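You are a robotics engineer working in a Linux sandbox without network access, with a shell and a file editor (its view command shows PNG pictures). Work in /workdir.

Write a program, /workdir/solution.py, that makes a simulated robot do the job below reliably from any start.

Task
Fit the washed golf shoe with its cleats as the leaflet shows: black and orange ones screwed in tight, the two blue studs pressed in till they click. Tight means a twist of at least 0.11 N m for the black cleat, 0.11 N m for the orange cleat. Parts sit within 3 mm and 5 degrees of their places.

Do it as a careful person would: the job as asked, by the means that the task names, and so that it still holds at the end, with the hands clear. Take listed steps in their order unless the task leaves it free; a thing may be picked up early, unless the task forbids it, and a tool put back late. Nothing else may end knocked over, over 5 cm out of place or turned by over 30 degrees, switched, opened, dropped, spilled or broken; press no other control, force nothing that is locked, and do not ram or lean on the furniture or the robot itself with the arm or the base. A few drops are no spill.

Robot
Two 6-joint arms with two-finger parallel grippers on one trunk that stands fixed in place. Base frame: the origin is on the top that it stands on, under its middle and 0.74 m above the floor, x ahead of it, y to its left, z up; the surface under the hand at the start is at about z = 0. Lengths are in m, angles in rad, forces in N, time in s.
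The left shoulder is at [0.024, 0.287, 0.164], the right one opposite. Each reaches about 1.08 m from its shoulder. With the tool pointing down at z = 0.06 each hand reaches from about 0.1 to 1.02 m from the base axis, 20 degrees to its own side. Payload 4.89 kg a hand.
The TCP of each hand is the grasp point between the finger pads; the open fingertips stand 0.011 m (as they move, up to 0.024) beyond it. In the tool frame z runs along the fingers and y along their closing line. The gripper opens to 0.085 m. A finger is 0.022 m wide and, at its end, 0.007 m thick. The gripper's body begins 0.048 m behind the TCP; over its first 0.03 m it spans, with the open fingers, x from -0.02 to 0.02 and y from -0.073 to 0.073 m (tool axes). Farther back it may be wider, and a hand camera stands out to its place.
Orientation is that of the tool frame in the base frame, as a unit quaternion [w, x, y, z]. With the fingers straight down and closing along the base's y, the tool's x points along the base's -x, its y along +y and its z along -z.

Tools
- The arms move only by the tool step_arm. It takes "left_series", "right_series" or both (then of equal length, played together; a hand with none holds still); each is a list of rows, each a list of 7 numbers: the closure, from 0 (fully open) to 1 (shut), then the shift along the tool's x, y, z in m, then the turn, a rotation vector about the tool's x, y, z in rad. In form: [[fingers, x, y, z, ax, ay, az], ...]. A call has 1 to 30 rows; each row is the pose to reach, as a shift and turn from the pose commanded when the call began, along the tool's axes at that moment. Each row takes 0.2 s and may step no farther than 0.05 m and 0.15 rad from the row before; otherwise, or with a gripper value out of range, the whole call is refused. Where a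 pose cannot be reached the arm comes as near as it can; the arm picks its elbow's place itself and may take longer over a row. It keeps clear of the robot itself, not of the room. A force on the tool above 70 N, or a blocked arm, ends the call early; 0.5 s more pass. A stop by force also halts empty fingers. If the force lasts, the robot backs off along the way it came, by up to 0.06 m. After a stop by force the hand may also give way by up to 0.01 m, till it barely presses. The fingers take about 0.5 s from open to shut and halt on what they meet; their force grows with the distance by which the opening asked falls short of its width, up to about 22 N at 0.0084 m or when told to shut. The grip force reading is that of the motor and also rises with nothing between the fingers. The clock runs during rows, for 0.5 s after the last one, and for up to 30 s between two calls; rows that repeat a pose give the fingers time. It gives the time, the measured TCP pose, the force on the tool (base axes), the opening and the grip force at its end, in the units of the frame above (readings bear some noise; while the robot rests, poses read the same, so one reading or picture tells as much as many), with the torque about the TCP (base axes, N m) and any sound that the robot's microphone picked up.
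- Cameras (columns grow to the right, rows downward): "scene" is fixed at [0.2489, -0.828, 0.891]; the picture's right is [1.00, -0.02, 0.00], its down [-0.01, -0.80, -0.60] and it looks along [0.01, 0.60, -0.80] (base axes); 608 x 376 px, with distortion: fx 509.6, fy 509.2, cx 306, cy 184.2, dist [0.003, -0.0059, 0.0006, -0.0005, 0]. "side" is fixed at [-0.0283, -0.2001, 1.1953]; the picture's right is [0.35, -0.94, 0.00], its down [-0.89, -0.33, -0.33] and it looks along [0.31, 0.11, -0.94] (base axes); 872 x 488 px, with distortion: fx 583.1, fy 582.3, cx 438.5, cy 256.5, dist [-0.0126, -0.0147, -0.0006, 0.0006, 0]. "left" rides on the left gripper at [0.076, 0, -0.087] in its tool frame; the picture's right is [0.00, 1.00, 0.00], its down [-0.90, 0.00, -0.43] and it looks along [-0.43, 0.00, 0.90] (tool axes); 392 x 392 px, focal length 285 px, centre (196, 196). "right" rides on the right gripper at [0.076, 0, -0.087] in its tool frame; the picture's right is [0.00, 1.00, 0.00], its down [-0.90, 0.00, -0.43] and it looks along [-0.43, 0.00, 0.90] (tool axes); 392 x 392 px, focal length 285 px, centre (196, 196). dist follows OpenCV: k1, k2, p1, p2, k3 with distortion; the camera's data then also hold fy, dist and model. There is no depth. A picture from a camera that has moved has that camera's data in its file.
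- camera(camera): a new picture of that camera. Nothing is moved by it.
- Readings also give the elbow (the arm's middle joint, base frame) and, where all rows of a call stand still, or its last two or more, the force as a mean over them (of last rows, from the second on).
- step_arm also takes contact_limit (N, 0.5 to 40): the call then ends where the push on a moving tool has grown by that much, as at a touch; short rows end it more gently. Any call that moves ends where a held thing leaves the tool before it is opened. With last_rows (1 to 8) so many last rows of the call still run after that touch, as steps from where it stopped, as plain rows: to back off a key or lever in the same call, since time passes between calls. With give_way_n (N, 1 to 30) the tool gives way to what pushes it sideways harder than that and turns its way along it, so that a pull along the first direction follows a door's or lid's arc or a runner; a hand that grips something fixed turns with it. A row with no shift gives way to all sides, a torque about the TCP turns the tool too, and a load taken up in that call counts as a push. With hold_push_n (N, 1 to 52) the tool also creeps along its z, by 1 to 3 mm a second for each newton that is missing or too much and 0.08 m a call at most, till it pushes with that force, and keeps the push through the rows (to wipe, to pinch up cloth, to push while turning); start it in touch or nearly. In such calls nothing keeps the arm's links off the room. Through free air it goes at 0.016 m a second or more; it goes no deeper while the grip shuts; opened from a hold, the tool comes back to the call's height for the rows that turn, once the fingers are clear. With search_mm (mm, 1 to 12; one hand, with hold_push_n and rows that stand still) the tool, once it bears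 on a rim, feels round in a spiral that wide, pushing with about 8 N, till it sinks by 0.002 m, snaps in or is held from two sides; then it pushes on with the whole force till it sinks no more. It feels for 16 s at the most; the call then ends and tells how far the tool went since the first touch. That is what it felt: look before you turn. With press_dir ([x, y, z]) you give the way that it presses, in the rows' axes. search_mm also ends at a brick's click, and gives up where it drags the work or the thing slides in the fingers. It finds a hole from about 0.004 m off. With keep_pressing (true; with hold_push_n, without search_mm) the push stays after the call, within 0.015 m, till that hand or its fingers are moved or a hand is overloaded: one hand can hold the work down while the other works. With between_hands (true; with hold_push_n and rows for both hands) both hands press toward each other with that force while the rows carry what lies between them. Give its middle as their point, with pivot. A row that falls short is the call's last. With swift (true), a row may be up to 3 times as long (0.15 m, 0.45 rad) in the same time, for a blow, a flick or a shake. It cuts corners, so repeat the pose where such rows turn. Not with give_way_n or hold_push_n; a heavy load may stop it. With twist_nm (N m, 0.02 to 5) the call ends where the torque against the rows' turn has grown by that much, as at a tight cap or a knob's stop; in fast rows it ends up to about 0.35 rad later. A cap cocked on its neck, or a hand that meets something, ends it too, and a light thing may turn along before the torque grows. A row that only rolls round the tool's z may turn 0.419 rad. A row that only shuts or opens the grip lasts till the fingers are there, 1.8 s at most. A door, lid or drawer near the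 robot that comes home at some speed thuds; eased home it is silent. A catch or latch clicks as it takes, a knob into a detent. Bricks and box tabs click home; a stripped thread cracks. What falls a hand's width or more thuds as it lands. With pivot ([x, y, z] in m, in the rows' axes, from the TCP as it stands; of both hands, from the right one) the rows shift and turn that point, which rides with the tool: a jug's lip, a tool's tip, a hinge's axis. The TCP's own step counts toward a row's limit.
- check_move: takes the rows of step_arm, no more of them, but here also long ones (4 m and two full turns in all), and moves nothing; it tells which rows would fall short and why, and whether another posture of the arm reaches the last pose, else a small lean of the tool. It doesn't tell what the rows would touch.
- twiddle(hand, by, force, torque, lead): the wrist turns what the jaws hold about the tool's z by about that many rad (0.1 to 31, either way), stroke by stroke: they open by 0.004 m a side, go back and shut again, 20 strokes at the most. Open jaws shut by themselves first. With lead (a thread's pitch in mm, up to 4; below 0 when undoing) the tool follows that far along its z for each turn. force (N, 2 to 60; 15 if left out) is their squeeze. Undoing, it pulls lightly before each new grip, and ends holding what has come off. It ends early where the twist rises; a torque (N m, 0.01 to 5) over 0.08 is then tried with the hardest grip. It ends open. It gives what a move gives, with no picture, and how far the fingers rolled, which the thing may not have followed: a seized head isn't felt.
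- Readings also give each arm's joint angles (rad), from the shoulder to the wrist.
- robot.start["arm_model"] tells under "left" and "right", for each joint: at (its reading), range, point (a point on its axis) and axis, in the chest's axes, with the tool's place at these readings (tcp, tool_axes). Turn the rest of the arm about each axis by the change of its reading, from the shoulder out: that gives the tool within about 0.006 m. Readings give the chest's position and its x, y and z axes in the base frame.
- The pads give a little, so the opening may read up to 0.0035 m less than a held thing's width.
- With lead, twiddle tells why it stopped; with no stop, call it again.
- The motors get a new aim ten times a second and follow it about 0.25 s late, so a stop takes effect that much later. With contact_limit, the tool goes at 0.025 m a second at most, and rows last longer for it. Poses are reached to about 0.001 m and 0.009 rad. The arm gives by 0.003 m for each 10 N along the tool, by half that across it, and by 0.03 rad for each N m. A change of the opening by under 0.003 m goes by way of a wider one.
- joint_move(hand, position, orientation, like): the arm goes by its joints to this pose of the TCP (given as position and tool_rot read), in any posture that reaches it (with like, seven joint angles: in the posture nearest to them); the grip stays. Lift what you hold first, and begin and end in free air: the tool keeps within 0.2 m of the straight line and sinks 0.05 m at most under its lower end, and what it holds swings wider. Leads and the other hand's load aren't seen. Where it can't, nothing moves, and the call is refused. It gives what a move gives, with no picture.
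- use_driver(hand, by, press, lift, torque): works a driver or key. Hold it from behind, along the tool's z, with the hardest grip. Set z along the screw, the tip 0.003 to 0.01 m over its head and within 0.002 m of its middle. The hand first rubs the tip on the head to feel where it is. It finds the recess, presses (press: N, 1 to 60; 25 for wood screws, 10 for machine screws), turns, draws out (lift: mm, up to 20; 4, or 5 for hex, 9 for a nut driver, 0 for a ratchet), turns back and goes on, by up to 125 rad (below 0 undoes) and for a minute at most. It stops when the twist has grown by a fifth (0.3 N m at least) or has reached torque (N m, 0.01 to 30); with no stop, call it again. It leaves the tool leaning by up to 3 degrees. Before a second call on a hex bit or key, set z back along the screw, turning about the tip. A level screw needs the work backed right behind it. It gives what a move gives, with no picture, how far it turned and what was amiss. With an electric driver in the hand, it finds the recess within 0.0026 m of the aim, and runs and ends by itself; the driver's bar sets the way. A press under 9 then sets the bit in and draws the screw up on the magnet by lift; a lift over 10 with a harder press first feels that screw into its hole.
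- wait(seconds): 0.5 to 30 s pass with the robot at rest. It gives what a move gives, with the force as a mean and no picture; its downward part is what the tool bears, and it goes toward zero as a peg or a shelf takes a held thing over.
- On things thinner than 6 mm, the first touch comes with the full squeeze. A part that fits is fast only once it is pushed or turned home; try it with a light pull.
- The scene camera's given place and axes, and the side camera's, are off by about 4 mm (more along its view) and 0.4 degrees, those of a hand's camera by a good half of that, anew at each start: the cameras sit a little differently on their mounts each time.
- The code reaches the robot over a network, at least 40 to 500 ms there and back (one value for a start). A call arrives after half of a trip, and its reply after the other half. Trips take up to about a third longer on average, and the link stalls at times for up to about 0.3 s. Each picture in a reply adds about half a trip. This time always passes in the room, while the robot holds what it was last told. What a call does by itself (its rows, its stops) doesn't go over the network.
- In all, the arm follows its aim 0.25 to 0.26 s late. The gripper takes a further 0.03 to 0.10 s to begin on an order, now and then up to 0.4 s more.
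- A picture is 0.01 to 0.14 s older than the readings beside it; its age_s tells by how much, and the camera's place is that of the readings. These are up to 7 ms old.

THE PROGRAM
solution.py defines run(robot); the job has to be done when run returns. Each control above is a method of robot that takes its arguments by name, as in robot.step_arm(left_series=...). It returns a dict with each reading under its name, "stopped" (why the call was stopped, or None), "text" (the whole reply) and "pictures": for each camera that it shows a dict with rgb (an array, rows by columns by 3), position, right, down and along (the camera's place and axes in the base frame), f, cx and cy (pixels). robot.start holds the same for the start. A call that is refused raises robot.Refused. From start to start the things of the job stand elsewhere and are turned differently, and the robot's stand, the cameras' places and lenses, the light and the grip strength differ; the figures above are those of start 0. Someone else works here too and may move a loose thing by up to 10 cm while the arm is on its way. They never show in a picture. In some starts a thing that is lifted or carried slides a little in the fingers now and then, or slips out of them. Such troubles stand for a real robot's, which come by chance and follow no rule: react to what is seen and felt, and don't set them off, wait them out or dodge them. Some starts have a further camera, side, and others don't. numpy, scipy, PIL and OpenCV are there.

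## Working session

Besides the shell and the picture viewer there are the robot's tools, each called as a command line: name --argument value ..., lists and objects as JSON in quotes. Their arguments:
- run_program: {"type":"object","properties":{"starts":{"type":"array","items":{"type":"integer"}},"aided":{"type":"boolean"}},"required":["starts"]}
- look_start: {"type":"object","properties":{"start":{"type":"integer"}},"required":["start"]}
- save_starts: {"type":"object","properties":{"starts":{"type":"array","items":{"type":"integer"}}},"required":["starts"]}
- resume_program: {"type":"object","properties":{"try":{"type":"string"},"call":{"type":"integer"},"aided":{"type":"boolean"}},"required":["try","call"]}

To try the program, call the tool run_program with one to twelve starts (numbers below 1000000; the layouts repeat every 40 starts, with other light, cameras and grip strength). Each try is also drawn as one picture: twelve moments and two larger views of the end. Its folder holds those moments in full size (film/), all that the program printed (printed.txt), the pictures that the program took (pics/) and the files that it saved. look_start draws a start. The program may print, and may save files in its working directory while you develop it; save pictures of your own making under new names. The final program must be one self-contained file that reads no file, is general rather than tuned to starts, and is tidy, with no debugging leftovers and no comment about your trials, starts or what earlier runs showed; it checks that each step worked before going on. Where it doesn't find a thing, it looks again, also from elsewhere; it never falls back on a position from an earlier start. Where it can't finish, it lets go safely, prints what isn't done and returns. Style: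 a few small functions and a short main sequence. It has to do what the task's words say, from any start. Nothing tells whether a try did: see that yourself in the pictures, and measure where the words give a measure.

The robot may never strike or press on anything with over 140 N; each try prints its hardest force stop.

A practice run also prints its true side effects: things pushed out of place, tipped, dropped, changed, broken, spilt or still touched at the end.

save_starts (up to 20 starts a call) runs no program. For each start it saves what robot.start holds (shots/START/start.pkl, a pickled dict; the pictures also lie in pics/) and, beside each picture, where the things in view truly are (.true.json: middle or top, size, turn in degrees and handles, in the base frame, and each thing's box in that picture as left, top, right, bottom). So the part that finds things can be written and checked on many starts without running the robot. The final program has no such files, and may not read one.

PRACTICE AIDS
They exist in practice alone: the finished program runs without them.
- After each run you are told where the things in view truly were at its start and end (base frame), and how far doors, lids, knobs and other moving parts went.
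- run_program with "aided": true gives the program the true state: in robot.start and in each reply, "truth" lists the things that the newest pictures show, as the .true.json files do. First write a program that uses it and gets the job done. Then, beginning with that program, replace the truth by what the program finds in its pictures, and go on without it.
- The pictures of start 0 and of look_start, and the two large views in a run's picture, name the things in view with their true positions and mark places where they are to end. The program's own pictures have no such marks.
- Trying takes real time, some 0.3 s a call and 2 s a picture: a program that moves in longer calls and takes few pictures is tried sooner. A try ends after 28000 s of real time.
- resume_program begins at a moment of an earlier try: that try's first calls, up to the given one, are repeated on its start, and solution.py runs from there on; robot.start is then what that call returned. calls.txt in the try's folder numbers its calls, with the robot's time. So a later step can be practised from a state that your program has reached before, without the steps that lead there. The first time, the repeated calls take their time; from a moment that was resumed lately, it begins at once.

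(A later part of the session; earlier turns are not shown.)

```bash
cd /workdir; cat src/a_head.py src/b_arm.py src/c_hand.py
```

```text
"""Fit a golf shoe with its cleats and studs, in the order that the leaflet shows."""
from contextlib import contextmanager
from dataclasses import dataclass, field
from itertools import product

import cv2
import numpy as np
from scipy import ndimage, optimize
from scipy.sparse.csgraph import shortest_path
from scipy.spatial.transform import Rotation

X, Y, Z = np.eye(3)
DOWN = np.diag([-1.0, 1.0, -1.0])


def turn(vector):
    return Rotation.from_rotvec(vector).as_matrix()


def norm(v):
    return np.sqrt(dot(v, v))


def unit(v):
    return v / norm(v)[..., None]


def dot(a, b):
    return np.einsum("...i,...i", a, b)


def heading(angle):
    return np.stack([np.cos(angle), np.sin(angle), np.zeros_like(angle)], -1)


def slant(azimuth, lean):
    """The direction that leans this many degrees from the vertical toward an azimuth."""
    return heading(np.radians(azimuth)) * np.sin(np.radians(lean)) + Z * np.cos(np.radians(lean))


def steps(a, b, count):
    return np.linspace(np.asarray(a, float), np.asarray(b, float), count)


# ---------------------------------------------------------------- the arms' geometry

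SHOULDER = np.array([0.06, -0.42, 0.164])  # of the right arm; the left one is its mirror image
UPPER_ARM, FOREARM, WRIST_OFFSET, WRIST, HAND = 0.425, 0.392, 0.134, 0.1, 0.242
JOINT_LOW = np.array([-2.9, -1.6, 0.15, -1.1, 0.3, -3.0])
JOINT_HIGH = np.array([2.9, 1.9, 2.82, 4.7, 2.84, 3.0])
SAFE_PAN = -0.15  # up to here the shoulder's housing keeps behind the work
FINGERTIP = 0.024  # beyond the TCP
SELF_GAP = 0.028  # that the robot keeps from its own arms


def hand_spheres(opening):
    """The gripper and its camera as spheres (x, y, z, radius) in the tool frame."""
    h = opening / 2
    finger = [(x, h + 0.0035, z, 0.0035) for x in (-0.0078, 0, 0.0078) for z in (0.021, 0.014, 0.007)]
    finger += [(x, h + 0.007, z, 0.008) for x in (-0.005, 0.005) for z in (-0.002, -0.012)]
    finger += list(steps((0, h + 0.014, -0.024, 0.015), (0, 0.055, -0.069, 0.018), 4))
    finger += [(0, 0.022, -0.066, 0.022), (0, 0.018, -0.088, 0.024), (-0.046, 0.007, -0.09, 0.014),
               (-0.046, 0.007, -0.108, 0.014)]
    body = [(0, 0, -0.066, 0.021), (0, 0, -0.112, 0.039), (0.083, 0, -0.097, 0.02), (0.055, 0, -0.114, 0.01)]
    return np.vstack([finger, np.array(finger) * [1, -1, 1, 1], body])


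class Capsule:
    def __init__(self, a, b, radius):
        self.core, self.radius = np.stack([a, b], -2).astype(float), radius

    def distance(self, p):
        a, span = self.core[..., :1, :], np.diff(self.core, axis=-2)
        along = np.clip(dot(p - a, span) / dot(span, span), 0, 1)
        return norm(p - a - along[..., None] * span) - self.radius


class Box:
    def __init__(self, low, high, radius=0.0, origin=np.zeros(3), rot=np.eye(3), ceiling=np.inf):
        self.middle, self.rot, self.radius, self.ceiling = origin + rot @ np.add(low, high) / 2, rot, radius, ceiling
        self.half = np.subtract(high, low) / 2 - radius
        self.core = self.middle + (np.array(list(product((-1, 1), repeat=3))) * self.half) @ rot.T

    def distance(self, p):
        d = np.abs((p - self.middle) @ self.rot) - self.half
        return np.maximum(norm(np.maximum(d, 0)) + np.minimum(d.max(-1), 0) - self.radius, p[..., 2] - self.ceiling)


class Cylinder:
    def __init__(self, foot, radius, height):
        self.foot, self.size, self.radius = foot, np.array([radius, height]), 0.0
        self.core = np.vstack([foot + radius * heading(np.arange(16) * np.pi / 8) + z * Z for z in (0, height)])

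    def distance(self, p):
        d = np.stack([norm((p - self.foot)[..., :2]), p[..., 2]], -1) - self.size
        return norm(np.maximum(d, 0)) + np.minimum(d.max(-1), 0)


MAST = [Cylinder(np.zeros(3), 0.051, 0.078), Box((-0.125, -0.03, 0.075), (0.077, 0.03, 0.122)),
        Capsule((0, 0, 0.11), (-0.16, 0, 0.78), 0.023), Box((-0.2, -0.11, 0.74), (-0.05, 0.11, 0.9))]


class Arm:
    """Where an arm's links are, and how it gets round things."""

    def __init__(self, side):
        self.side, self.mirror = side, np.array([1.0, 1 if side == "right" else -1, 1])
        self.low = np.r_[SAFE_PAN, JOINT_LOW[1:]]

    def limit_pan(self, obstacles):
        """Let the arm swing outward only so far that the shoulder's housing stays clear of these obstacles."""
        pans = np.linspace(SAFE_PAN, JOINT_LOW[0], 100)
        _, end, radius = self.forward(pans[:, None] * np.eye(6)[0])[2][1]
        gaps = np.min([shape.distance(end) for shape in obstacles], 0) - radius
        self.low[0] = pans[gaps < 0.015].max(initial=JOINT_LOW[0])

    def inverse(self, position, rot):
        """Joint angles for tool poses, elbow up; NaN where there are none."""
        m = self.mirror
        x, z = rot[..., 0] * m, rot[..., 2] * m
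        wrist = position * m - HAND * z - SHOULDER
        with np.errstate(invalid="ignore", divide="ignore"):
            pan = np.arctan2(wrist[..., 1], wrist[..., 0]) - np.arcsin(WRIST_OFFSET / norm(wrist[..., :2]))
            out, across = heading(pan), heading(pan + np.pi / 2)
            link = unit(np.cross(z, across))
            reach, rise = dot(wrist - WRIST * link, out), dot(wrist - WRIST * link, Z)
            elbow = np.arccos((reach**2 + rise**2 - UPPER_ARM**2 - FOREARM**2) / (2 * UPPER_ARM * FOREARM))
            lift = np.arctan2(reach, rise) - np.arctan2(FOREARM * np.sin(elbow), UPPER_ARM + FOREARM * np.cos(elbow))
            pitch = lift + elbow + np.arctan2(link[..., 2], dot(link, out))
            roll = np.arctan2(-dot(x, np.cross(z, link)), -dot(x, link))
            q = np.stack([pan, lift, elbow, pitch, np.arccos(dot(z, across)), roll], -1)
        return np.where(((q > self.low) & (q < JOINT_HIGH)).all(-1, keepdims=True), q, np.nan)

    def forward(self, q):
        """Tool position, tool rotation and the links (as capsules) at these joint angles."""
        pan, lift, bend, pitch, swing, roll = np.moveaxis(q[..., None], -2, 0)
        out, across = heading(pan[..., 0]), heading(pan[..., 0] + np.pi / 2)
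        elbow = SHOULDER + UPPER_ARM * (out * np.sin(lift) + Z * np.cos(lift))
        end = elbow + FOREARM * (out * np.sin(lift + bend) + Z * np.cos(lift + bend))
        link = out * np.cos(lift + bend - pitch) - Z * np.sin(lift + bend - pitch)
        z = np.cos(swing) * across + np.sin(swing) * np.cross(across, link)
        x = -np.cos(roll) * link - np.sin(roll) * np.cross(z, link)
        knuckle = end + WRIST_OFFSET * across
        wrist = knuckle + WRIST * link
        base, m = SHOULDER + 0 * out, self.mirror
        links = [(base - 0.164 * Z, base, 0.066), (base, base + 0.16 * across, 0.062),
                 (base + 0.138 * across, elbow + 0.138 * across, 0.054), (elbow, elbow + 0.15 * across, 0.06),
                 (elbow + 0.007 * across, 0.03 * elbow + 0.97 * end + 0.007 * across, 0.075),
                 (end - 0.02 * across, knuckle, 0.043), (knuckle - 0.025 * link, wrist, 0.043),
                 (wrist - 0.025 * z, wrist + 0.125 * z, 0.041)]
        rot = np.stack([x * m, np.cross(z * m, x * m), z * m], -1)
        return (wrist + HAND * z) * m, rot, [(a * m, b * m, r) for a, b, r in links]

    def clearance(self, q, opening, obstacles):
        """For each row of joint angles, the least gap from the arm to the obstacles and to itself."""
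        solved = np.isfinite(q).all(1)
        position, rot, links = self.forward(q[solved])
        hand = hand_spheres(opening)
        centres = [position[:, None] + np.einsum("nij,kj->nki", rot, hand[:, :3])]
        radii = [hand[:, 3]]
        for (a, b, radius), count in zip(links[:0:-1], (6, 4, 5, 11, 3, 9, 3)):
            centres.append(np.moveaxis(steps(a, b, count), 0, 1))
            radii.append(np.full(count, radius))
        ends = np.cumsum([len(r) for r in radii])
        centres, radii = np.concatenate(centres, 1), np.concatenate(radii)
        checks = [(shape, ends[-1]) for shape in obstacles] + [(Capsule(*links[4]), ends[0])]
        checks += [(Capsule(a, b, radius + SELF_GAP), ends[3]) for a, b, radius in links[:3]]
        gaps = np.full(len(q), -1.0)
        gaps[solved] = np.min([(shape.distance(centres[:, :n]) - radii[:n]).min(1) for shape, n in checks], 0)
        return gaps

    def route(self, start, goal, opening, obstacles, hints, effort):
        """Joint waypoints from start to goal that keep clear of the obstacles, or None. More effort finds narrower ways."""
        ends, random = np.array([start, goal]), np.random.default_rng(effort)
        end_gaps, (end_places, end_rots, _) = self.clearance(ends, opening, obstacles), self.forward(ends)

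        def is_free(q):
            growth = 0.32 * norm(self.forward(q)[0][:, None] - end_places) ** 1.5
            leeway = np.minimum(0.03, (end_gaps - 0.2 * abs(end_gaps) - 0.001 + growth).min(1))
            return self.clearance(q, opening, obstacles) >= np.minimum(leeway, leeway * 0.65**effort)

        beside = [self.inverse(place + length * away, rot) for place, rot in zip(end_places, end_rots)
                  for away in (Z, -rot[:, 2], unit(Z - rot[:, 2]), *heading(np.arange(6) * np.pi / 3) + 0.5 * Z)
                  for length in (0.05, 0.12, 0.22)]
        high = random.normal([0, -0.1, 1.55, 1.45, 1.57, 0], [0.4, 0.25, 0.3, 0.4, 0.3, 0.3], (30, 6))
        high[:, [0, 5]] += steps(start, goal, 30)[:, [0, 5]]
        near = random.normal(np.repeat(ends, 20 * effort, 0), 0.25)
        nodes = np.clip(np.vstack([beside, high, near, hints]), self.low + 0.01, JOINT_HIGH - 0.01)
        usual = norm(self.inverse(*self.forward(nodes)[:2]) - nodes) < 0.001
        nodes = np.vstack([ends, nodes[usual & is_free(nodes)]])
        length = 0.1 + norm((nodes[:, None] - nodes) * [2, 2, 2, 1, 1, 0.5]) ** (1 + 0.25 * effort)
        tried = set()
        for _ in range(400):
            before, path = shortest_path(length, "D", indices=0, return_predecessors=True)[1], [1]
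            while path[0] > 0:
                path.insert(0, before[path[0]])
            if path[0] < 0:
                break
            untried = [edge for edge in zip(path, path[1:]) if edge not in tried]
            if not untried:
                return nodes[path]
            for a, b in untried:
                tried |= {(a, b), (b, a)}
                if not is_free(steps(nodes[a], nodes[b], int(40 * norm(nodes[a] - nodes[b])) + 8)).all():
                    length[a, b] = length[b, a] = np.inf
        return None

# ---------------------------------------------------------------- moving a hand

LENS = np.array([0.0757, 0, -0.087])  # the hand camera's place and axes in the tool frame
LENS_AXES = np.array([[0, 1, 0], [-0.9027, 0, -0.4303], [-0.4303, 0, 0.9027]])
PARKED = np.array([1.57, -0.6, 1.65, 1.05, 1.57, 0])
OPEN = 0.085


class Trouble(Exception):
    """A step didn't work, and may be tried again."""


class GiveUp(Exception):
    """The job can't go on."""


class Hand(Arm):
    """An arm with its gripper and camera."""

    def __init__(self, cell, side):
        super().__init__(side)
        self.cell = cell
        self.width = OPEN  # the opening that is asked for
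        self.load = None  # the part that it holds, in the tool frame
        self.trail = [PARKED]  # the waypoints of its last route
        self.table_colour = np.zeros(3)  # as its camera sees it
        self.bias = np.zeros(6)  # turn and shift from the camera's given pose to that of the arm's readings
        self.mount = np.zeros(6)  # turn and shift of the camera on its mount

    def read(self, name):
        return np.array(self.cell.reading[f"{self.side}_{name}"])

    @property
    def position(self):
        return self.read("position")

    @property
    def rot(self):
        return Rotation.from_quat(np.roll(self.read("tool_rot"), -1)).as_matrix()

    @property
    def joints(self):
        return np.delete(self.read("joint angles"), 2)

    @property
    def other(self):
        return self.cell.hands[self.side == "right"]

    def shapes(self, joints, gap=0.0):
        position, rot, links = self.forward(joints)
        hand = Box(np.subtract((-0.06, -0.073, -0.12), gap), np.add((0.1, 0.073, FINGERTIP), gap), 0.01, position, rot)
        return [Capsule(a, b, radius + gap) for a, b, radius in links] + [hand]

    def obstacles(self, leave_out=None):
        """What is in this arm's way while the other one is parked."""
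        return self.cell.shapes(leave_out) + self.other.shapes(PARKED, SELF_GAP)

    def series(self, positions, rots):
        shifts, turns = (positions - self.position) @ self.rot, Rotation.from_matrix(self.rot.T @ rots).as_rotvec()
        closure = np.full(len(shifts), np.clip(1 - self.width / OPEN, 0, 1))
        return {f"{self.side}_series": np.column_stack([closure, shifts, turns]).tolist()}

    def follow(self, positions, rots, stride, **options):
        """Run along a densely sampled path, easing into its end. Tell whether it got there without a stop."""
        turns = Rotation.from_matrix(rots[:-1].transpose(0, 2, 1) @ rots[1:]).magnitude()
        run = np.cumsum(np.r_[0, np.maximum(norm(np.diff(positions, axis=0)) / stride, turns / 0.125)])
        marks = np.r_[np.linspace(0, run[-1], int(run[-1]) + 2)[1:-1], run[-1] - min(run[-1], 1) * np.array([0.4, 0.15, 0.05, 0])]
        rows = np.minimum(np.searchsorted(run, marks), len(run) - 1)
        for chunk in np.array_split(rows, len(rows) // 24 + 1):
            reply = self.cell.call("step_arm", **self.series(positions[chunk], rots[chunk]), **options)
            if reply["stopped"] or norm(self.position - positions[chunk[-1]]) > 0.015:
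                return False
        return True

    def move(self, position, rot=None, stride=0.02, **options):
        """Move in a straight line."""
        swing = Rotation.from_matrix(self.rot.T @ (self.rot if rot is None else rot)).as_rotvec()
        return self.follow(steps(self.position, position, 1000), self.rot @ turn(steps(0 * X, swing, 1000)), stride, **options)

    def settle(self, position, rot):
        """Work off the last millimetre that friction leaves."""
        for _ in range(4):
            error = self.position - position
            if norm(error) < 0.0005 or not self.move(position + 0.2 * error, rot, contact_limit=6):
                break

    def travel(self, goal):
        """Go round the obstacles to these joint angles, the slower the closer they are."""
        opening = max(self.width, self.read("opening"))
        obstacles = self.cell.shapes() + self.other.shapes(self.other.joints, SELF_GAP)
        for effort in range(4):
            if (path := self.route(self.joints, goal, opening, obstacles, self.trail, effort)) is not None:
                break
        else:
            raise Trouble(f"no free way for the {self.side} arm")
        if effort: print('   effort',effort,len(path))#DEV
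        self.trail = np.vstack([path, PARKED])
        q = np.vstack([steps(a, b, 1000) for a, b in zip(path, path[1:])])
        stride = np.clip(np.repeat(self.clearance(q[10::20], opening, obstacles), 20), 0.004, 0.04)
        if not self.follow(*self.forward(q)[:2], stride[1:]):
            raise Trouble(f"the {self.side} arm was held up on its way")

    def set_width(self, *widths):
        """Open or shut the fingers by way of these widths."""
        rows = [[float(np.clip(1 - w / OPEN, 0, 1)), 0, 0, 0, 0, 0, 0] for w in widths]
        self.width = widths[-1]
        return self.cell.call("step_arm", **{f"{self.side}_series": rows + rows[-1:]})

    def park(self):
        if np.abs(self.joints - PARKED).max() > 0.05:
            self.travel(PARKED)

    def reaches(self, goal):
        """Have the other arm wait out of the way, and travel to these joint angles. Tell whether that worked."""
        self.check_load()
        try:
            self.other.park()
            self.cell.active = self
            self.travel(goal)
            return True
        except Trouble as trouble:
            print('  ',trouble)#DEV
            return False
        finally:
            self.check_load()

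    def holds(self):
        """Whether the fingers are shut on something as wide as the load."""
        return bool(self.load) and -0.004 < self.read("opening") - self.load.model.width < 0.002

    def check_load(self):
        if self.load and not self.holds():
            raise Trouble(f"the {self.load.colour} part has slipped out of the fingers")

    def look(self):
        return View(self.cell.robot.camera(camera=self.side)["pictures"][self.side], self)

    def look_at(self, target, eyes, costs=0.0):
        """A picture of the target from the handiest of these camera places, or None if none is free."""
        along = np.repeat(unit(target - np.array(eyes)), 6, 0)
        right = unit(np.cross(along, heading(np.resize(np.arange(6) * np.pi / 3, len(along)) + 0.01)))
        rots = np.stack([right, np.cross(along, right), along], -1) @ LENS_AXES
        q = self.inverse(np.repeat(eyes, 6, 0) - rots @ LENS, rots)
        cost = np.repeat(costs + np.zeros(len(eyes)), 6) + norm((q - self.joints) * [1, 1, 1, 1, 1, 0.4]) + abs(q[:, 4] - np.pi / 2)
        cost[self.clearance(q, max(self.width, self.read("opening")), self.obstacles()) < 0.015] = np.nan
        return self.look() if any(self.reaches(q[i]) for i in np.argsort(cost)[:3] if np.isfinite(cost[i])) else None
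```

```bash
cd /workdir; cat src/d_view.py src/e_scene.py src/f_part.py
```

```text
# ---------------------------------------------------------------- pictures

GREEN, BLUE = 1, 2
BALL = unit(np.array([d for d in product((-1.0, 0, 1), repeat=3) if any(d)]))


class View:
    """A hand camera's picture, with the pose that it was taken from."""

    def __init__(self, picture, hand):
        self.hand, self.image = hand, picture["rgb"].astype(np.float32)
        self.focal, self.middle = picture["f"], np.array([picture["cx"], picture["cy"]]) - 0.5
        self.given_position = np.array(picture["position"])
        self.given_axes = Rotation.from_matrix([picture["right"], picture["down"], picture["along"]]).as_matrix()
        self.bias = np.r_[Rotation.from_matrix(hand.rot @ LENS_AXES.T @ self.given_axes).as_rotvec(),
                          hand.position + hand.rot @ LENS - self.given_position]
        self.fingers = np.zeros(self.image.shape[:2], np.uint8)
        self.fingers[-22:] = 1  # the gripper's body
        for *centre, radius in hand_spheres(hand.read("opening")):
            x, y, depth = LENS_AXES @ (centre - LENS)
            if depth > 0.045:
                pixel = np.int32(self.middle + self.focal * np.array([x, y]) / depth)
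                cv2.circle(self.fingers, pixel, int(self.focal * (radius + 0.002) / depth), 1, -1)
        self.arms = hand.shapes(hand.joints)[:5] + hand.other.shapes(hand.other.joints)
        self.soft = np.log(cv2.GaussianBlur(self.image, (0, 0), 0.7) + 6)
        self.light = self.soft.mean(2)

    def redder(self, channel):
        """By how much red outweighs this channel more than it does on the bare table."""
        colour = self.soft - self.hand.table_colour
        return colour[..., 0] - colour[..., channel]

    @property
    def position(self):
        return self.given_position + self.hand.bias[3:] + self.hand.mount[3:] @ self.given_axes

    @property
    def axes(self):
        return turn(self.hand.mount[:3]) @ self.given_axes @ turn(-self.hand.bias[:3])

    def project(self, points):
        local = (points - self.position) @ self.axes.T
        return self.middle + self.focal * local[..., :2] / np.maximum(local[..., 2:], 0.005)

    def rays(self, pixels):
        return np.concatenate([(pixels - self.middle) / self.focal, np.ones_like(pixels[..., :1])], -1) @ self.axes

    def on_plane(self, pixels, height):
        rays = self.rays(pixels)
        return self.position + rays * (height - self.position[2]) / np.minimum(rays[..., 2:], -1e-3)

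    def sample(self, layer, points):
        """The values of a layer of this picture at a 2D array of points; NaN out of the frame."""
        pixels = self.project(points).astype(np.float32)
        return cv2.remap(np.float32(layer), pixels, None, cv2.INTER_LINEAR, borderValue=np.nan)

    def hidden(self, shapes):
        """The pixels that the robot or these shapes may cover."""
        mask = self.fingers.copy()
        for shape in self.arms + MAST + shapes:
            points = (shape.core[:, None] + BALL * (1.05 * shape.radius + 0.001)).reshape(-1, 3)
            points = (points[:, None] + np.linspace(0, 1, 8)[:, None] * (shape.core.mean(0) - points)[:, None]).reshape(-1, 3)
            points = points[(points - self.position) @ self.axes[2] > 0.03]
            if len(points):
                cv2.fillConvexPoly(mask, cv2.convexHull(np.int32(self.project(points).round())), 1)
        return mask > 0


GRID_STEP = 0.002
GRID = np.stack(np.meshgrid(np.arange(-0.1, 0.8, GRID_STEP), np.arange(-0.8, 0.8, GRID_STEP), [0.0], indexing="ij"), -1)[:, :, 0]


def overhead(views, height, layer, shapes):
    """A map of a level plane: the mean of layer(view) over the views that see each place."""
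    maps = np.array([v.sample(np.where(v.hidden(shapes), np.nan, layer(v)), GRID + height * Z) for v in views])
    return np.nansum(maps, 0) / (np.isfinite(maps).sum(0) + 0.1)


def best_match(plan, inside, outside, reach, yaws):
    """Where a pattern's inside stands out most from its outside in a map: contrast, origin and rotation."""
    span = np.arange(-round(reach / GRID_STEP), round(reach / GRID_STEP) + 1) * GRID_STEP
    points = np.stack(np.meshgrid(span, span, [0.0], indexing="ij"), -1)[:, :, 0]
    matches = []
    for rot in turn(np.radians(yaws)[:, None] * Z):
        a, b = inside(points @ rot), outside(points @ rot)
        contrast = cv2.filter2D(np.float32(plan), -1, np.float32(a / a.sum() - b / b.sum()), borderType=cv2.BORDER_CONSTANT)
        matches.append((contrast.max(), GRID.reshape(-1, 3)[contrast.argmax()], rot))
    return max(matches, key=lambda match: match[0])


# ---------------------------------------------------------------- the shoe and what stands round it

# The shoe's frame lies on the table under the middle of the sole, with y toward the heel.
SOCKETS = {"heel": (0.0, 0.113, 0.1578), "heel 1": (-0.0245, 0.069, 0.1578), "heel 2": (0.0245, 0.069, 0.1578),
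           "middle 1": (-0.0284, -0.021, 0.1578), "middle 2": (0.0276, -0.021, 0.1578),
           "front 1": (-0.031, -0.071, 0.1571), "front 2": (0.025, -0.071, 0.1571), "toe": (-0.0054, -0.113, 0.1505)}
LAYOUT = np.array(list(SOCKETS.values()))
SOLE, BOSS_RADIUS = LAYOUT[:, 2].max(), 0.0134
SHOE = [((-0.05, 0.003, 0.05), (0.05, 0.139, 0.175), 0.022), ((-0.049, -0.092, 0.068), (0.044, 0.053, 0.19), 0.036),
        ((-0.047, -0.144, 0.088), (0.041, -0.037, 0.19), 0.04), ((-0.022, 0.061, -0.02), (0.022, 0.105, 0.07), 0.02)]
STAND = [((-0.046, 0.027, 0), (0.046, 0.139, 0.011), 0), ((-0.013, 0.002, 0), (0.013, 0.164, 0.007), 0)]
STAND_PLACES = [(0, 0.156, 0.017), (0, 0.01, 0.017)] + list(product((-0.032, 0.032), (0.042, 0.083, 0.124), [0.021]))
WALL = 0.39  # behind the stand
RACK_HALF, RACK_HEIGHT = 0.047, 0.014
LEAFLET_HALF, LEAFLET_LENGTH, LEAFLET_LEAN = 0.21, 0.31, np.radians(32)


def find_shoe(views):
    """The shoe's origin and rotation, by the pattern of its white sockets; None if it isn't in view."""
    def off_socket(p):
        return norm(p[..., None, :2] - LAYOUT[:, :2]).min(-1)

    def rings(view):
        return np.clip(view.light - cv2.GaussianBlur(view.light, (0, 0), 8), -0.3, 0.3)

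    contrast, origin, rot = best_match(
        overhead(views, LAYOUT[0, 2], rings, []), lambda p: abs(off_socket(p) - 0.0085) < 0.004,
        lambda p: (abs(off_socket(p) - 0.018) < 0.003) | (off_socket(p) < 0.003), 0.14, np.arange(0, 360, 2))
    print('shoe',contrast)#DEV
    return (origin, rot) if contrast > 0.1 else None


def rim_points(view, centre, play):
    """The pixels of a socket's rim, sought within play of where it is expected."""
    spokes = heading(np.linspace(0, 2 * np.pi, 48, endpoint=False))
    radii = BOSS_RADIUS + np.arange(-play, play, 5e-5)
    profile = view.sample(np.where(view.fingers, np.nan, view.image.mean(2)), centre + spokes[:, None] * radii[:, None])
    if np.isnan(profile).any():
        return np.zeros((0, 2))
    fall = -ndimage.gaussian_filter1d(profile, 5, axis=1, order=1)
    sharp = (fall.max(1) > 0.005 * profile[:, 0]) & (profile[:, 0] > 0.8 * np.median(profile[:, 0]))
    return view.project(centre + spokes * radii[fall.argmax(1), None])[sharp]


def calibrate(views, hands, origin, rot):
    """Fit the shoe's pose and both cameras' mounts to the sockets' rims. Return the pose and the typical misfit."""
    def sockets(x):
        for hand, mount in zip(hands, x[5:].reshape(-1, 6)):
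            hand.mount = mount.copy()
        return origin + x[:3] + LAYOUT @ (turn(x[3] * Z) @ rot).T

    def misfit(x):
        centres = sockets(x)
        gaps = [norm(v.on_plane(pixels, centres[k, 2, None]) - centres[k]) - BOSS_RADIUS - x[4] for v, pixels, k in rims]
        return 1000 * np.concatenate(gaps + [0.3 * x[5:]])

    x = np.zeros(5 + 6 * len(hands))
    for play in (0.006, 0.004, 0.002, 0.002):
        found = [[rim_points(v, centre, play) for centre in sockets(x)] for v in views]
        rims = [(v, np.vstack(f), np.repeat(np.arange(len(f)), [len(p) for p in f])) for v, f in zip(views, found)]
        fit = optimize.least_squares(misfit, x, loss="soft_l1", f_scale=50 * play, x_scale=1e-3, max_nfev=40)
        x = fit.x
    sockets(x)
    print('calib',x*1000,len(fit.fun),np.median(np.abs(fit.fun)))#DEV
    return origin + x[:3], turn(x[3] * Z) @ rot, np.median(np.abs(fit.fun)) / 1000


def table_colour(views):
    """The table's colour in these pictures; it is bluer than most that stands on it."""
    table = GRID[80:300:8, 150:650:8]
    colours = np.stack([[v.sample(np.where(v.hidden([]), np.nan, v.soft[..., c]), table) for v in views] for c in range(3)], -1)
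    colours = colours[np.isfinite(colours).all(-1)]
    return colours[np.argsort(colours[:, 0] - colours[:, BLUE])[len(colours) // 10:len(colours) // 2]].mean(0)


def wooden(view):
    return abs(view.redder(BLUE) - 1.0) < 0.4


def find_racks(views, shapes):
    """The wooden racks, as boxes."""
    def square(p):
        return np.abs(p).max(-1)

    plan = overhead(views, RACK_HEIGHT, wooden, shapes)
    racks = []
    for _ in range(2):
        contrast, origin, rot = best_match(plan, lambda p: abs(square(p) - RACK_HALF + 0.006) < 0.006,
                                           lambda p: abs(square(p) - RACK_HALF - 0.006) < 0.006, 0.085, np.arange(0, 90, 2))
        print('rack',contrast,origin,np.degrees(np.arctan2(rot[1,0],rot[0,0])))#DEV
        if contrast > 0.35:
            racks.append(Box((-RACK_HALF, -RACK_HALF, 0), (RACK_HALF, RACK_HALF, RACK_HEIGHT), 0, origin, rot))
            plan[racks[-1].distance(GRID) < 0.01] = 0
    return racks


def find_leaflet(views, shapes):
    """The leaflet, as a leaning box, by the foot of its pale face; none if it isn't in view."""
    def foot(p):
        return np.maximum(-p[..., 0], np.abs(p[..., 1]) - LEAFLET_HALF)

    def pale(view):
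        return (abs(view.redder(BLUE) - 0.4) < 0.22) & (view.light > np.median(view.light) + 0.15)

    contrast, origin, rot = best_match(
        overhead(views, 0.0, pale, shapes), lambda p: (abs(foot(p) + 0.008) < 0.008) & (p[..., 0] < 0.04),
        lambda p: (abs(foot(p) - 0.008) < 0.008) & (p[..., 0] < 0.04), 0.24, np.arange(-40, 41, 1.5))
    print('leaflet',contrast,origin,np.degrees(np.arctan2(rot[1,0],rot[0,0])))#DEV
    low, high = (-0.005, -LEAFLET_HALF - 0.005, 0), (0.18, LEAFLET_HALF + 0.005, LEAFLET_LENGTH)
    return [Box(low, high, 0, origin, rot @ turn(LEAFLET_LEAN * Y))] if contrast > 0.35 else []


def find_carton(views, shapes):
    """The green carton of laces, as an upright cylinder; none if it isn't in view."""
    plan = overhead(views, 0.04, lambda v: v.image[..., 1] > 1.15 * v.image[..., ::2].max(2), shapes)
    contrast, origin, _ = best_match(plan, lambda p: norm(p) < 0.04, lambda p: norm(p) > 0.09, 0.1, [0])
    print('carton',contrast,origin)#DEV
    return [Cylinder(origin, 0.085, 0.07)] if contrast > 0.25 else []


# ---------------------------------------------------------------- the loose parts

RAISED = 0.06  # a part above this height is in the hand or on the sole
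BODY, SPIKE, METAL = 1, 2, 3


def cone(low, low_radius, high, high_radius, sides, kind=BODY, foot=0 * X):
    """The facets of a cone along the part's axis (mm): corners, normal, kind and level."""
    ring = heading(np.arange(sides) * 2 * np.pi / sides)
    a, b = (foot + low_radius * ring + low * Z) / 1000, (foot + high_radius * ring + high * Z) / 1000
    faces = [a[::-1], b] + [np.array([a[i - 1], a[i], b[i], b[i - 1]]) for i in range(sides)]
    return [(f, unit(np.cross(f[1] - f[0], f[2] - f[1])), kind, low) for f in faces]


class Model:
    """A part's shape, about the middle of its rim. The stem's tip and the head's underside lie so far below that."""

    def __init__(self, width, tip, underside, facets):
        self.width, self.tip, self.underside = width, tip, underside
        faces, normals, kinds, levels = zip(*facets)
        self.corners, self.ends = np.vstack(faces), np.cumsum([0] + [len(f) for f in faces])
        self.middles = np.array([f.mean(0) for f in faces])
        self.normals, self.kinds, self.levels = np.array(normals), np.array(kinds), np.array(levels)


SPIKES = [facet for k in range(6) for facet in cone(4, 2.6, 8.6, 1.1, 6, SPIKE, 8 * heading(k * np.pi / 3))]
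CLEAT = Model(0.024, 0.010, 0.0045, cone(-10, 2.75, -4.5, 2.75, 8, METAL) + cone(-4.5, 11.8, 4, 11.8, 20) + SPIKES)
STUD = Model(0.018, 0.009, 0.003, cone(-9, 3, -3, 3, 8) + cone(-3, 9, 3, 9, 16) + cone(3, 9, 8.8, 6.5, 16))
MODELS = {"black": CLEAT, "orange": CLEAT, "blue": STUD}


@dataclass(eq=False)
class Part:
    colour: str
    centre: np.ndarray
    rot: np.ndarray = field(default_factory=lambda: np.eye(3))
    score: float = 1.0  # how clearly the pictures show it
    tried: list = field(default_factory=list)  # the approaches by which a hand has gone for it
    views: list = field(default_factory=list)

    @property
    def axis(self):
        return self.rot[:, 2]

    @property
    def upright(self):
        return self.axis[2] > 0.9999

    @property
    def model(self):
        return MODELS[self.colour]

    def is_near(self, other):
        return self.colour == other.colour and norm((self.centre - other.centre) * [1, 1, 0.3]) < 0.018

    def moved(self, step):
        return Part(self.colour, self.centre + step[:3], turn(step[3:]) @ self.rot, tried=self.tried)

    def carried(self, position, rot):
        return Part(self.colour, position + rot @ self.centre, rot @ self.rot, tried=self.tried)

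    def shape(self):
        rise = 0.001 if self.model is CLEAT else 0.003
        return Capsule(self.centre - 0.001 * Z, self.centre + rise * Z, self.model.width / 2 + 0.001)


def coloured(view, colour):
    """How much each pixel's hue is that of a part of this colour, from 0 to 1."""
    if colour == "orange":
        return np.clip((view.redder(GREEN) - 0.43) / 0.2, 0, 1)
    if colour == "blue":
        return np.clip((-0.15 - view.redder(BLUE)) / 0.25, 0, 1)
    return ndimage.grey_opening(np.clip((0.27 - abs(view.redder(BLUE) - 0.36)) / 0.15, 0, 1), 3)


def dark(view):
    """How much each pixel is darker than the ground round it, from 0 to 1."""
    size = min(int(view.focal * 0.035 / view.position[2]) | 1, 75)
    return np.clip((cv2.morphologyEx(view.light, cv2.MORPH_CLOSE, np.ones((size, size))) - view.light) / 0.3 - 0.4, 0, 1)


def darker_than_sole(view):
    return np.clip((np.percentile(view.light, 60) - view.light - 0.4) / 0.25, 0, 1)


def spot_parts(views, colour, height, shapes):
    """The places on a level plane where the views agree on a blob of this colour, clearest first."""
    def blobs(view):
        shade = dark if height < RAISED else darker_than_sole
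        return coloured(view, colour) * (shade(view) if colour == "black" else 1)

    plan = np.float32(overhead(views, height, blobs, shapes))
    size = MODELS[colour].width / GRID_STEP
    score = 1.4 * (cv2.GaussianBlur(plan, (0, 0), size / 4) - cv2.GaussianBlur(plan, (0, 0), size))
    peaks = (score == ndimage.maximum_filter(score, 13)) & (score > 0.2)
    return sorted((Part(colour, p + height * Z, score=s) for p, s in zip(GRID[peaks], score[peaks])), key=lambda p: -p.score)


def detail(layers):
    return layers - cv2.GaussianBlur(layers, (0, 0), 3.5)


class Patch:
    """The piece of a picture round a part, to compare with drawings of the part."""
    SIZE, FINE, PITCH = 48, 3, 0.00085

    def __init__(self, view, part):
        self.view, self.eye, self.middle = view, view.position, view.project(part.centre)
        self.zoom = (part.centre - self.eye) @ view.axes[2] / view.focal / self.PITCH
        warp = np.column_stack([self.zoom * np.eye(2), (self.SIZE - 1) / 2 - self.zoom * self.middle])

        def cut(layer):
            return cv2.warpAffine(np.float32(layer), warp, (self.SIZE,) * 2, borderMode=cv2.BORDER_REPLICATE)

        self.image=cut(view.image)/np.median(cut(view.image))#DEV
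        cell, raised = view.hand.cell, part.centre[2] > RAISED
        self.seen, plain = (cut(~view.hidden([] if raised else shapes)) for shapes in (cell.shoe, cell.stand))
        self.mask = cut(darker_than_sole(view) if raised and part.colour == "black" else coloured(view, part.colour))
        wood = cut(ndimage.grey_opening(wooden(view) & (view.redder(GREEN) < 0.45), 3))
        self.must_show = self.seen * plain * (1 - wood * (not raised))
        self.must_cover = self.seen * (plain if part.colour == "black" else 1)
        shading = detail(cv2.GaussianBlur(cut(np.log(view.image.mean(2) + 6)), (0, 0), 0.5))
        self.shading = (np.tanh(shading / 0.1) * self.seen).ravel()

    def draw(self, part):
        """Per pixel: how much of it is body, spike and metal, and the normal there."""
        model = part.model
        pixels = (self.view.project(part.centre + model.corners @ part.rot.T) - self.middle) * self.zoom + self.SIZE / 2
        pixels = np.int32(np.round(16 * (self.FINE * pixels - 0.5)))
        eye = (self.eye - part.centre) @ part.rot
        order = np.lexsort((model.middles @ eye, model.levels * np.sign(eye[2])))
        paint = np.column_stack([model.normals @ part.rot.T, model.kinds]).tolist()
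        canvas = np.zeros((self.SIZE * self.FINE,) * 2 + (4,), np.float32)
        for i in order[dot(eye - model.middles, model.normals)[order] > 0]:
            cv2.fillConvexPoly(canvas, pixels[model.ends[i]:model.ends[i + 1]], paint[i], shift=4)
        kinds = np.float32(canvas[..., 3:] == np.float32([BODY, SPIKE, METAL]))
        layers = [cv2.resize(layer, (self.SIZE,) * 2, interpolation=cv2.INTER_AREA) for layer in (kinds, canvas[..., :3])]
        return cv2.GaussianBlur(np.dstack(layers), (0, 0), 0.85)

    def misfit(self, part, weight=1.0):
        """How the part's outline and its shading, in the light that suits best, differ from the patch."""
        layers = self.draw(part) if part else np.zeros((self.SIZE, self.SIZE, 6), np.float32)
        outline = layers[..., 0] + layers[..., 1] - self.mask
        outline += np.clip(-outline, 0, layers[..., 2])  # metal may take on any hue
        outline *= np.where(outline > 0, self.must_show, self.must_cover)
        basis = np.float64(detail(layers) * self.seen[..., None]).reshape(-1, 6)
        shading = self.shading - basis @ np.linalg.solve(basis.T @ basis + 0.1 * np.eye(6), basis.T @ self.shading)
        return np.r_[outline.ravel(), weight * shading]


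def misfit(patches, part, weight=1.0):
    return np.concatenate([patch.misfit(part, weight) for patch in patches])


def improve(patches, part, freedoms, rounds, weight=1.0):
    """Gauss-Newton steps on the first few of the part's six freedoms. Return the misfit left and the part."""
    probes = np.diag([0.0004] * 3 + [0.06] * 3)[:freedoms]
    rest = misfit(patches, part, weight)
    for _ in range(rounds):
        slopes = np.array([misfit(patches, part.moved(probe), weight) - rest for probe in probes])
        step = -np.linalg.solve(slopes @ slopes.T + 1e-3 * np.eye(freedoms), slopes @ rest) @ probes
        tries = [(misfit(patches, p, weight), p) for p in (part.moved(step), part.moved(2.5 * step))]
        rest, part = min(tries + [(rest, part)], key=lambda t: t[0] @ t[0])
    return rest @ rest, part


def refit(views, part, freedoms):
    """The part's pose, adjusted to these views. Its score tells how much of them it explains."""
    patches = [Patch(view, part) for view in views]
    left, part = improve(patches, part.moved(np.zeros(6)), freedoms, 5)
    part.score = 1 - left / (norm(misfit(patches, None)) ** 2 + 1)
    return part


def shows(view, part):
    """Whether this picture shows the part where it is taken to be."""
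    seen = refit([view], part, 3)
    off = norm(np.cross(seen.centre - part.centre, unit(part.centre - view.position)))
    print(f'    shows {view.n} off {off*1000:.1f} {(seen.centre-part.centre)@view.axes.T*1000} score {seen.score:.2f}')#DEV
    return seen.score > 0.15 and off < 0.002


def pointing(axis):
    """A rotation that takes z to this axis."""
    side = unit(np.cross(axis, [0.01, 1, 0.02]))
    return np.column_stack([side, np.cross(axis, side), axis])


def fit_pose(views, guess):
    """The pose of the part that these close views show near the guess."""
    for reach in (0.005, 0.002):
        patches = [Patch(view, guess) for view in views]
        nearby = [guess.moved(np.r_[reach * d, 0, 0, 0]) for d in np.vstack([0 * X, BALL, 2 * BALL])]
        guess = min(nearby, key=lambda part: norm(misfit(patches, part, 0.3)))
    fits = [improve(patches, Part(guess.colour, guess.centre, pointing(axis)), 3, 2, 0.2) for axis in BALL]
    spins = (0, 0.35, 0.7) if guess.model is CLEAT else (0,)
    fits = [(0, part.moved(np.r_[0, 0, 0, spin * part.axis])) for _, part in fits for spin in spins]
    for keep, rounds in ((len(fits), 1), (20, 2), (8, 3), (3, 5)):
        fits = sorted((improve(patches, part, 6, rounds) for _, part in fits[:keep]), key=lambda fit: fit[0])
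    return refit(views, fits[0][1], 6)
```

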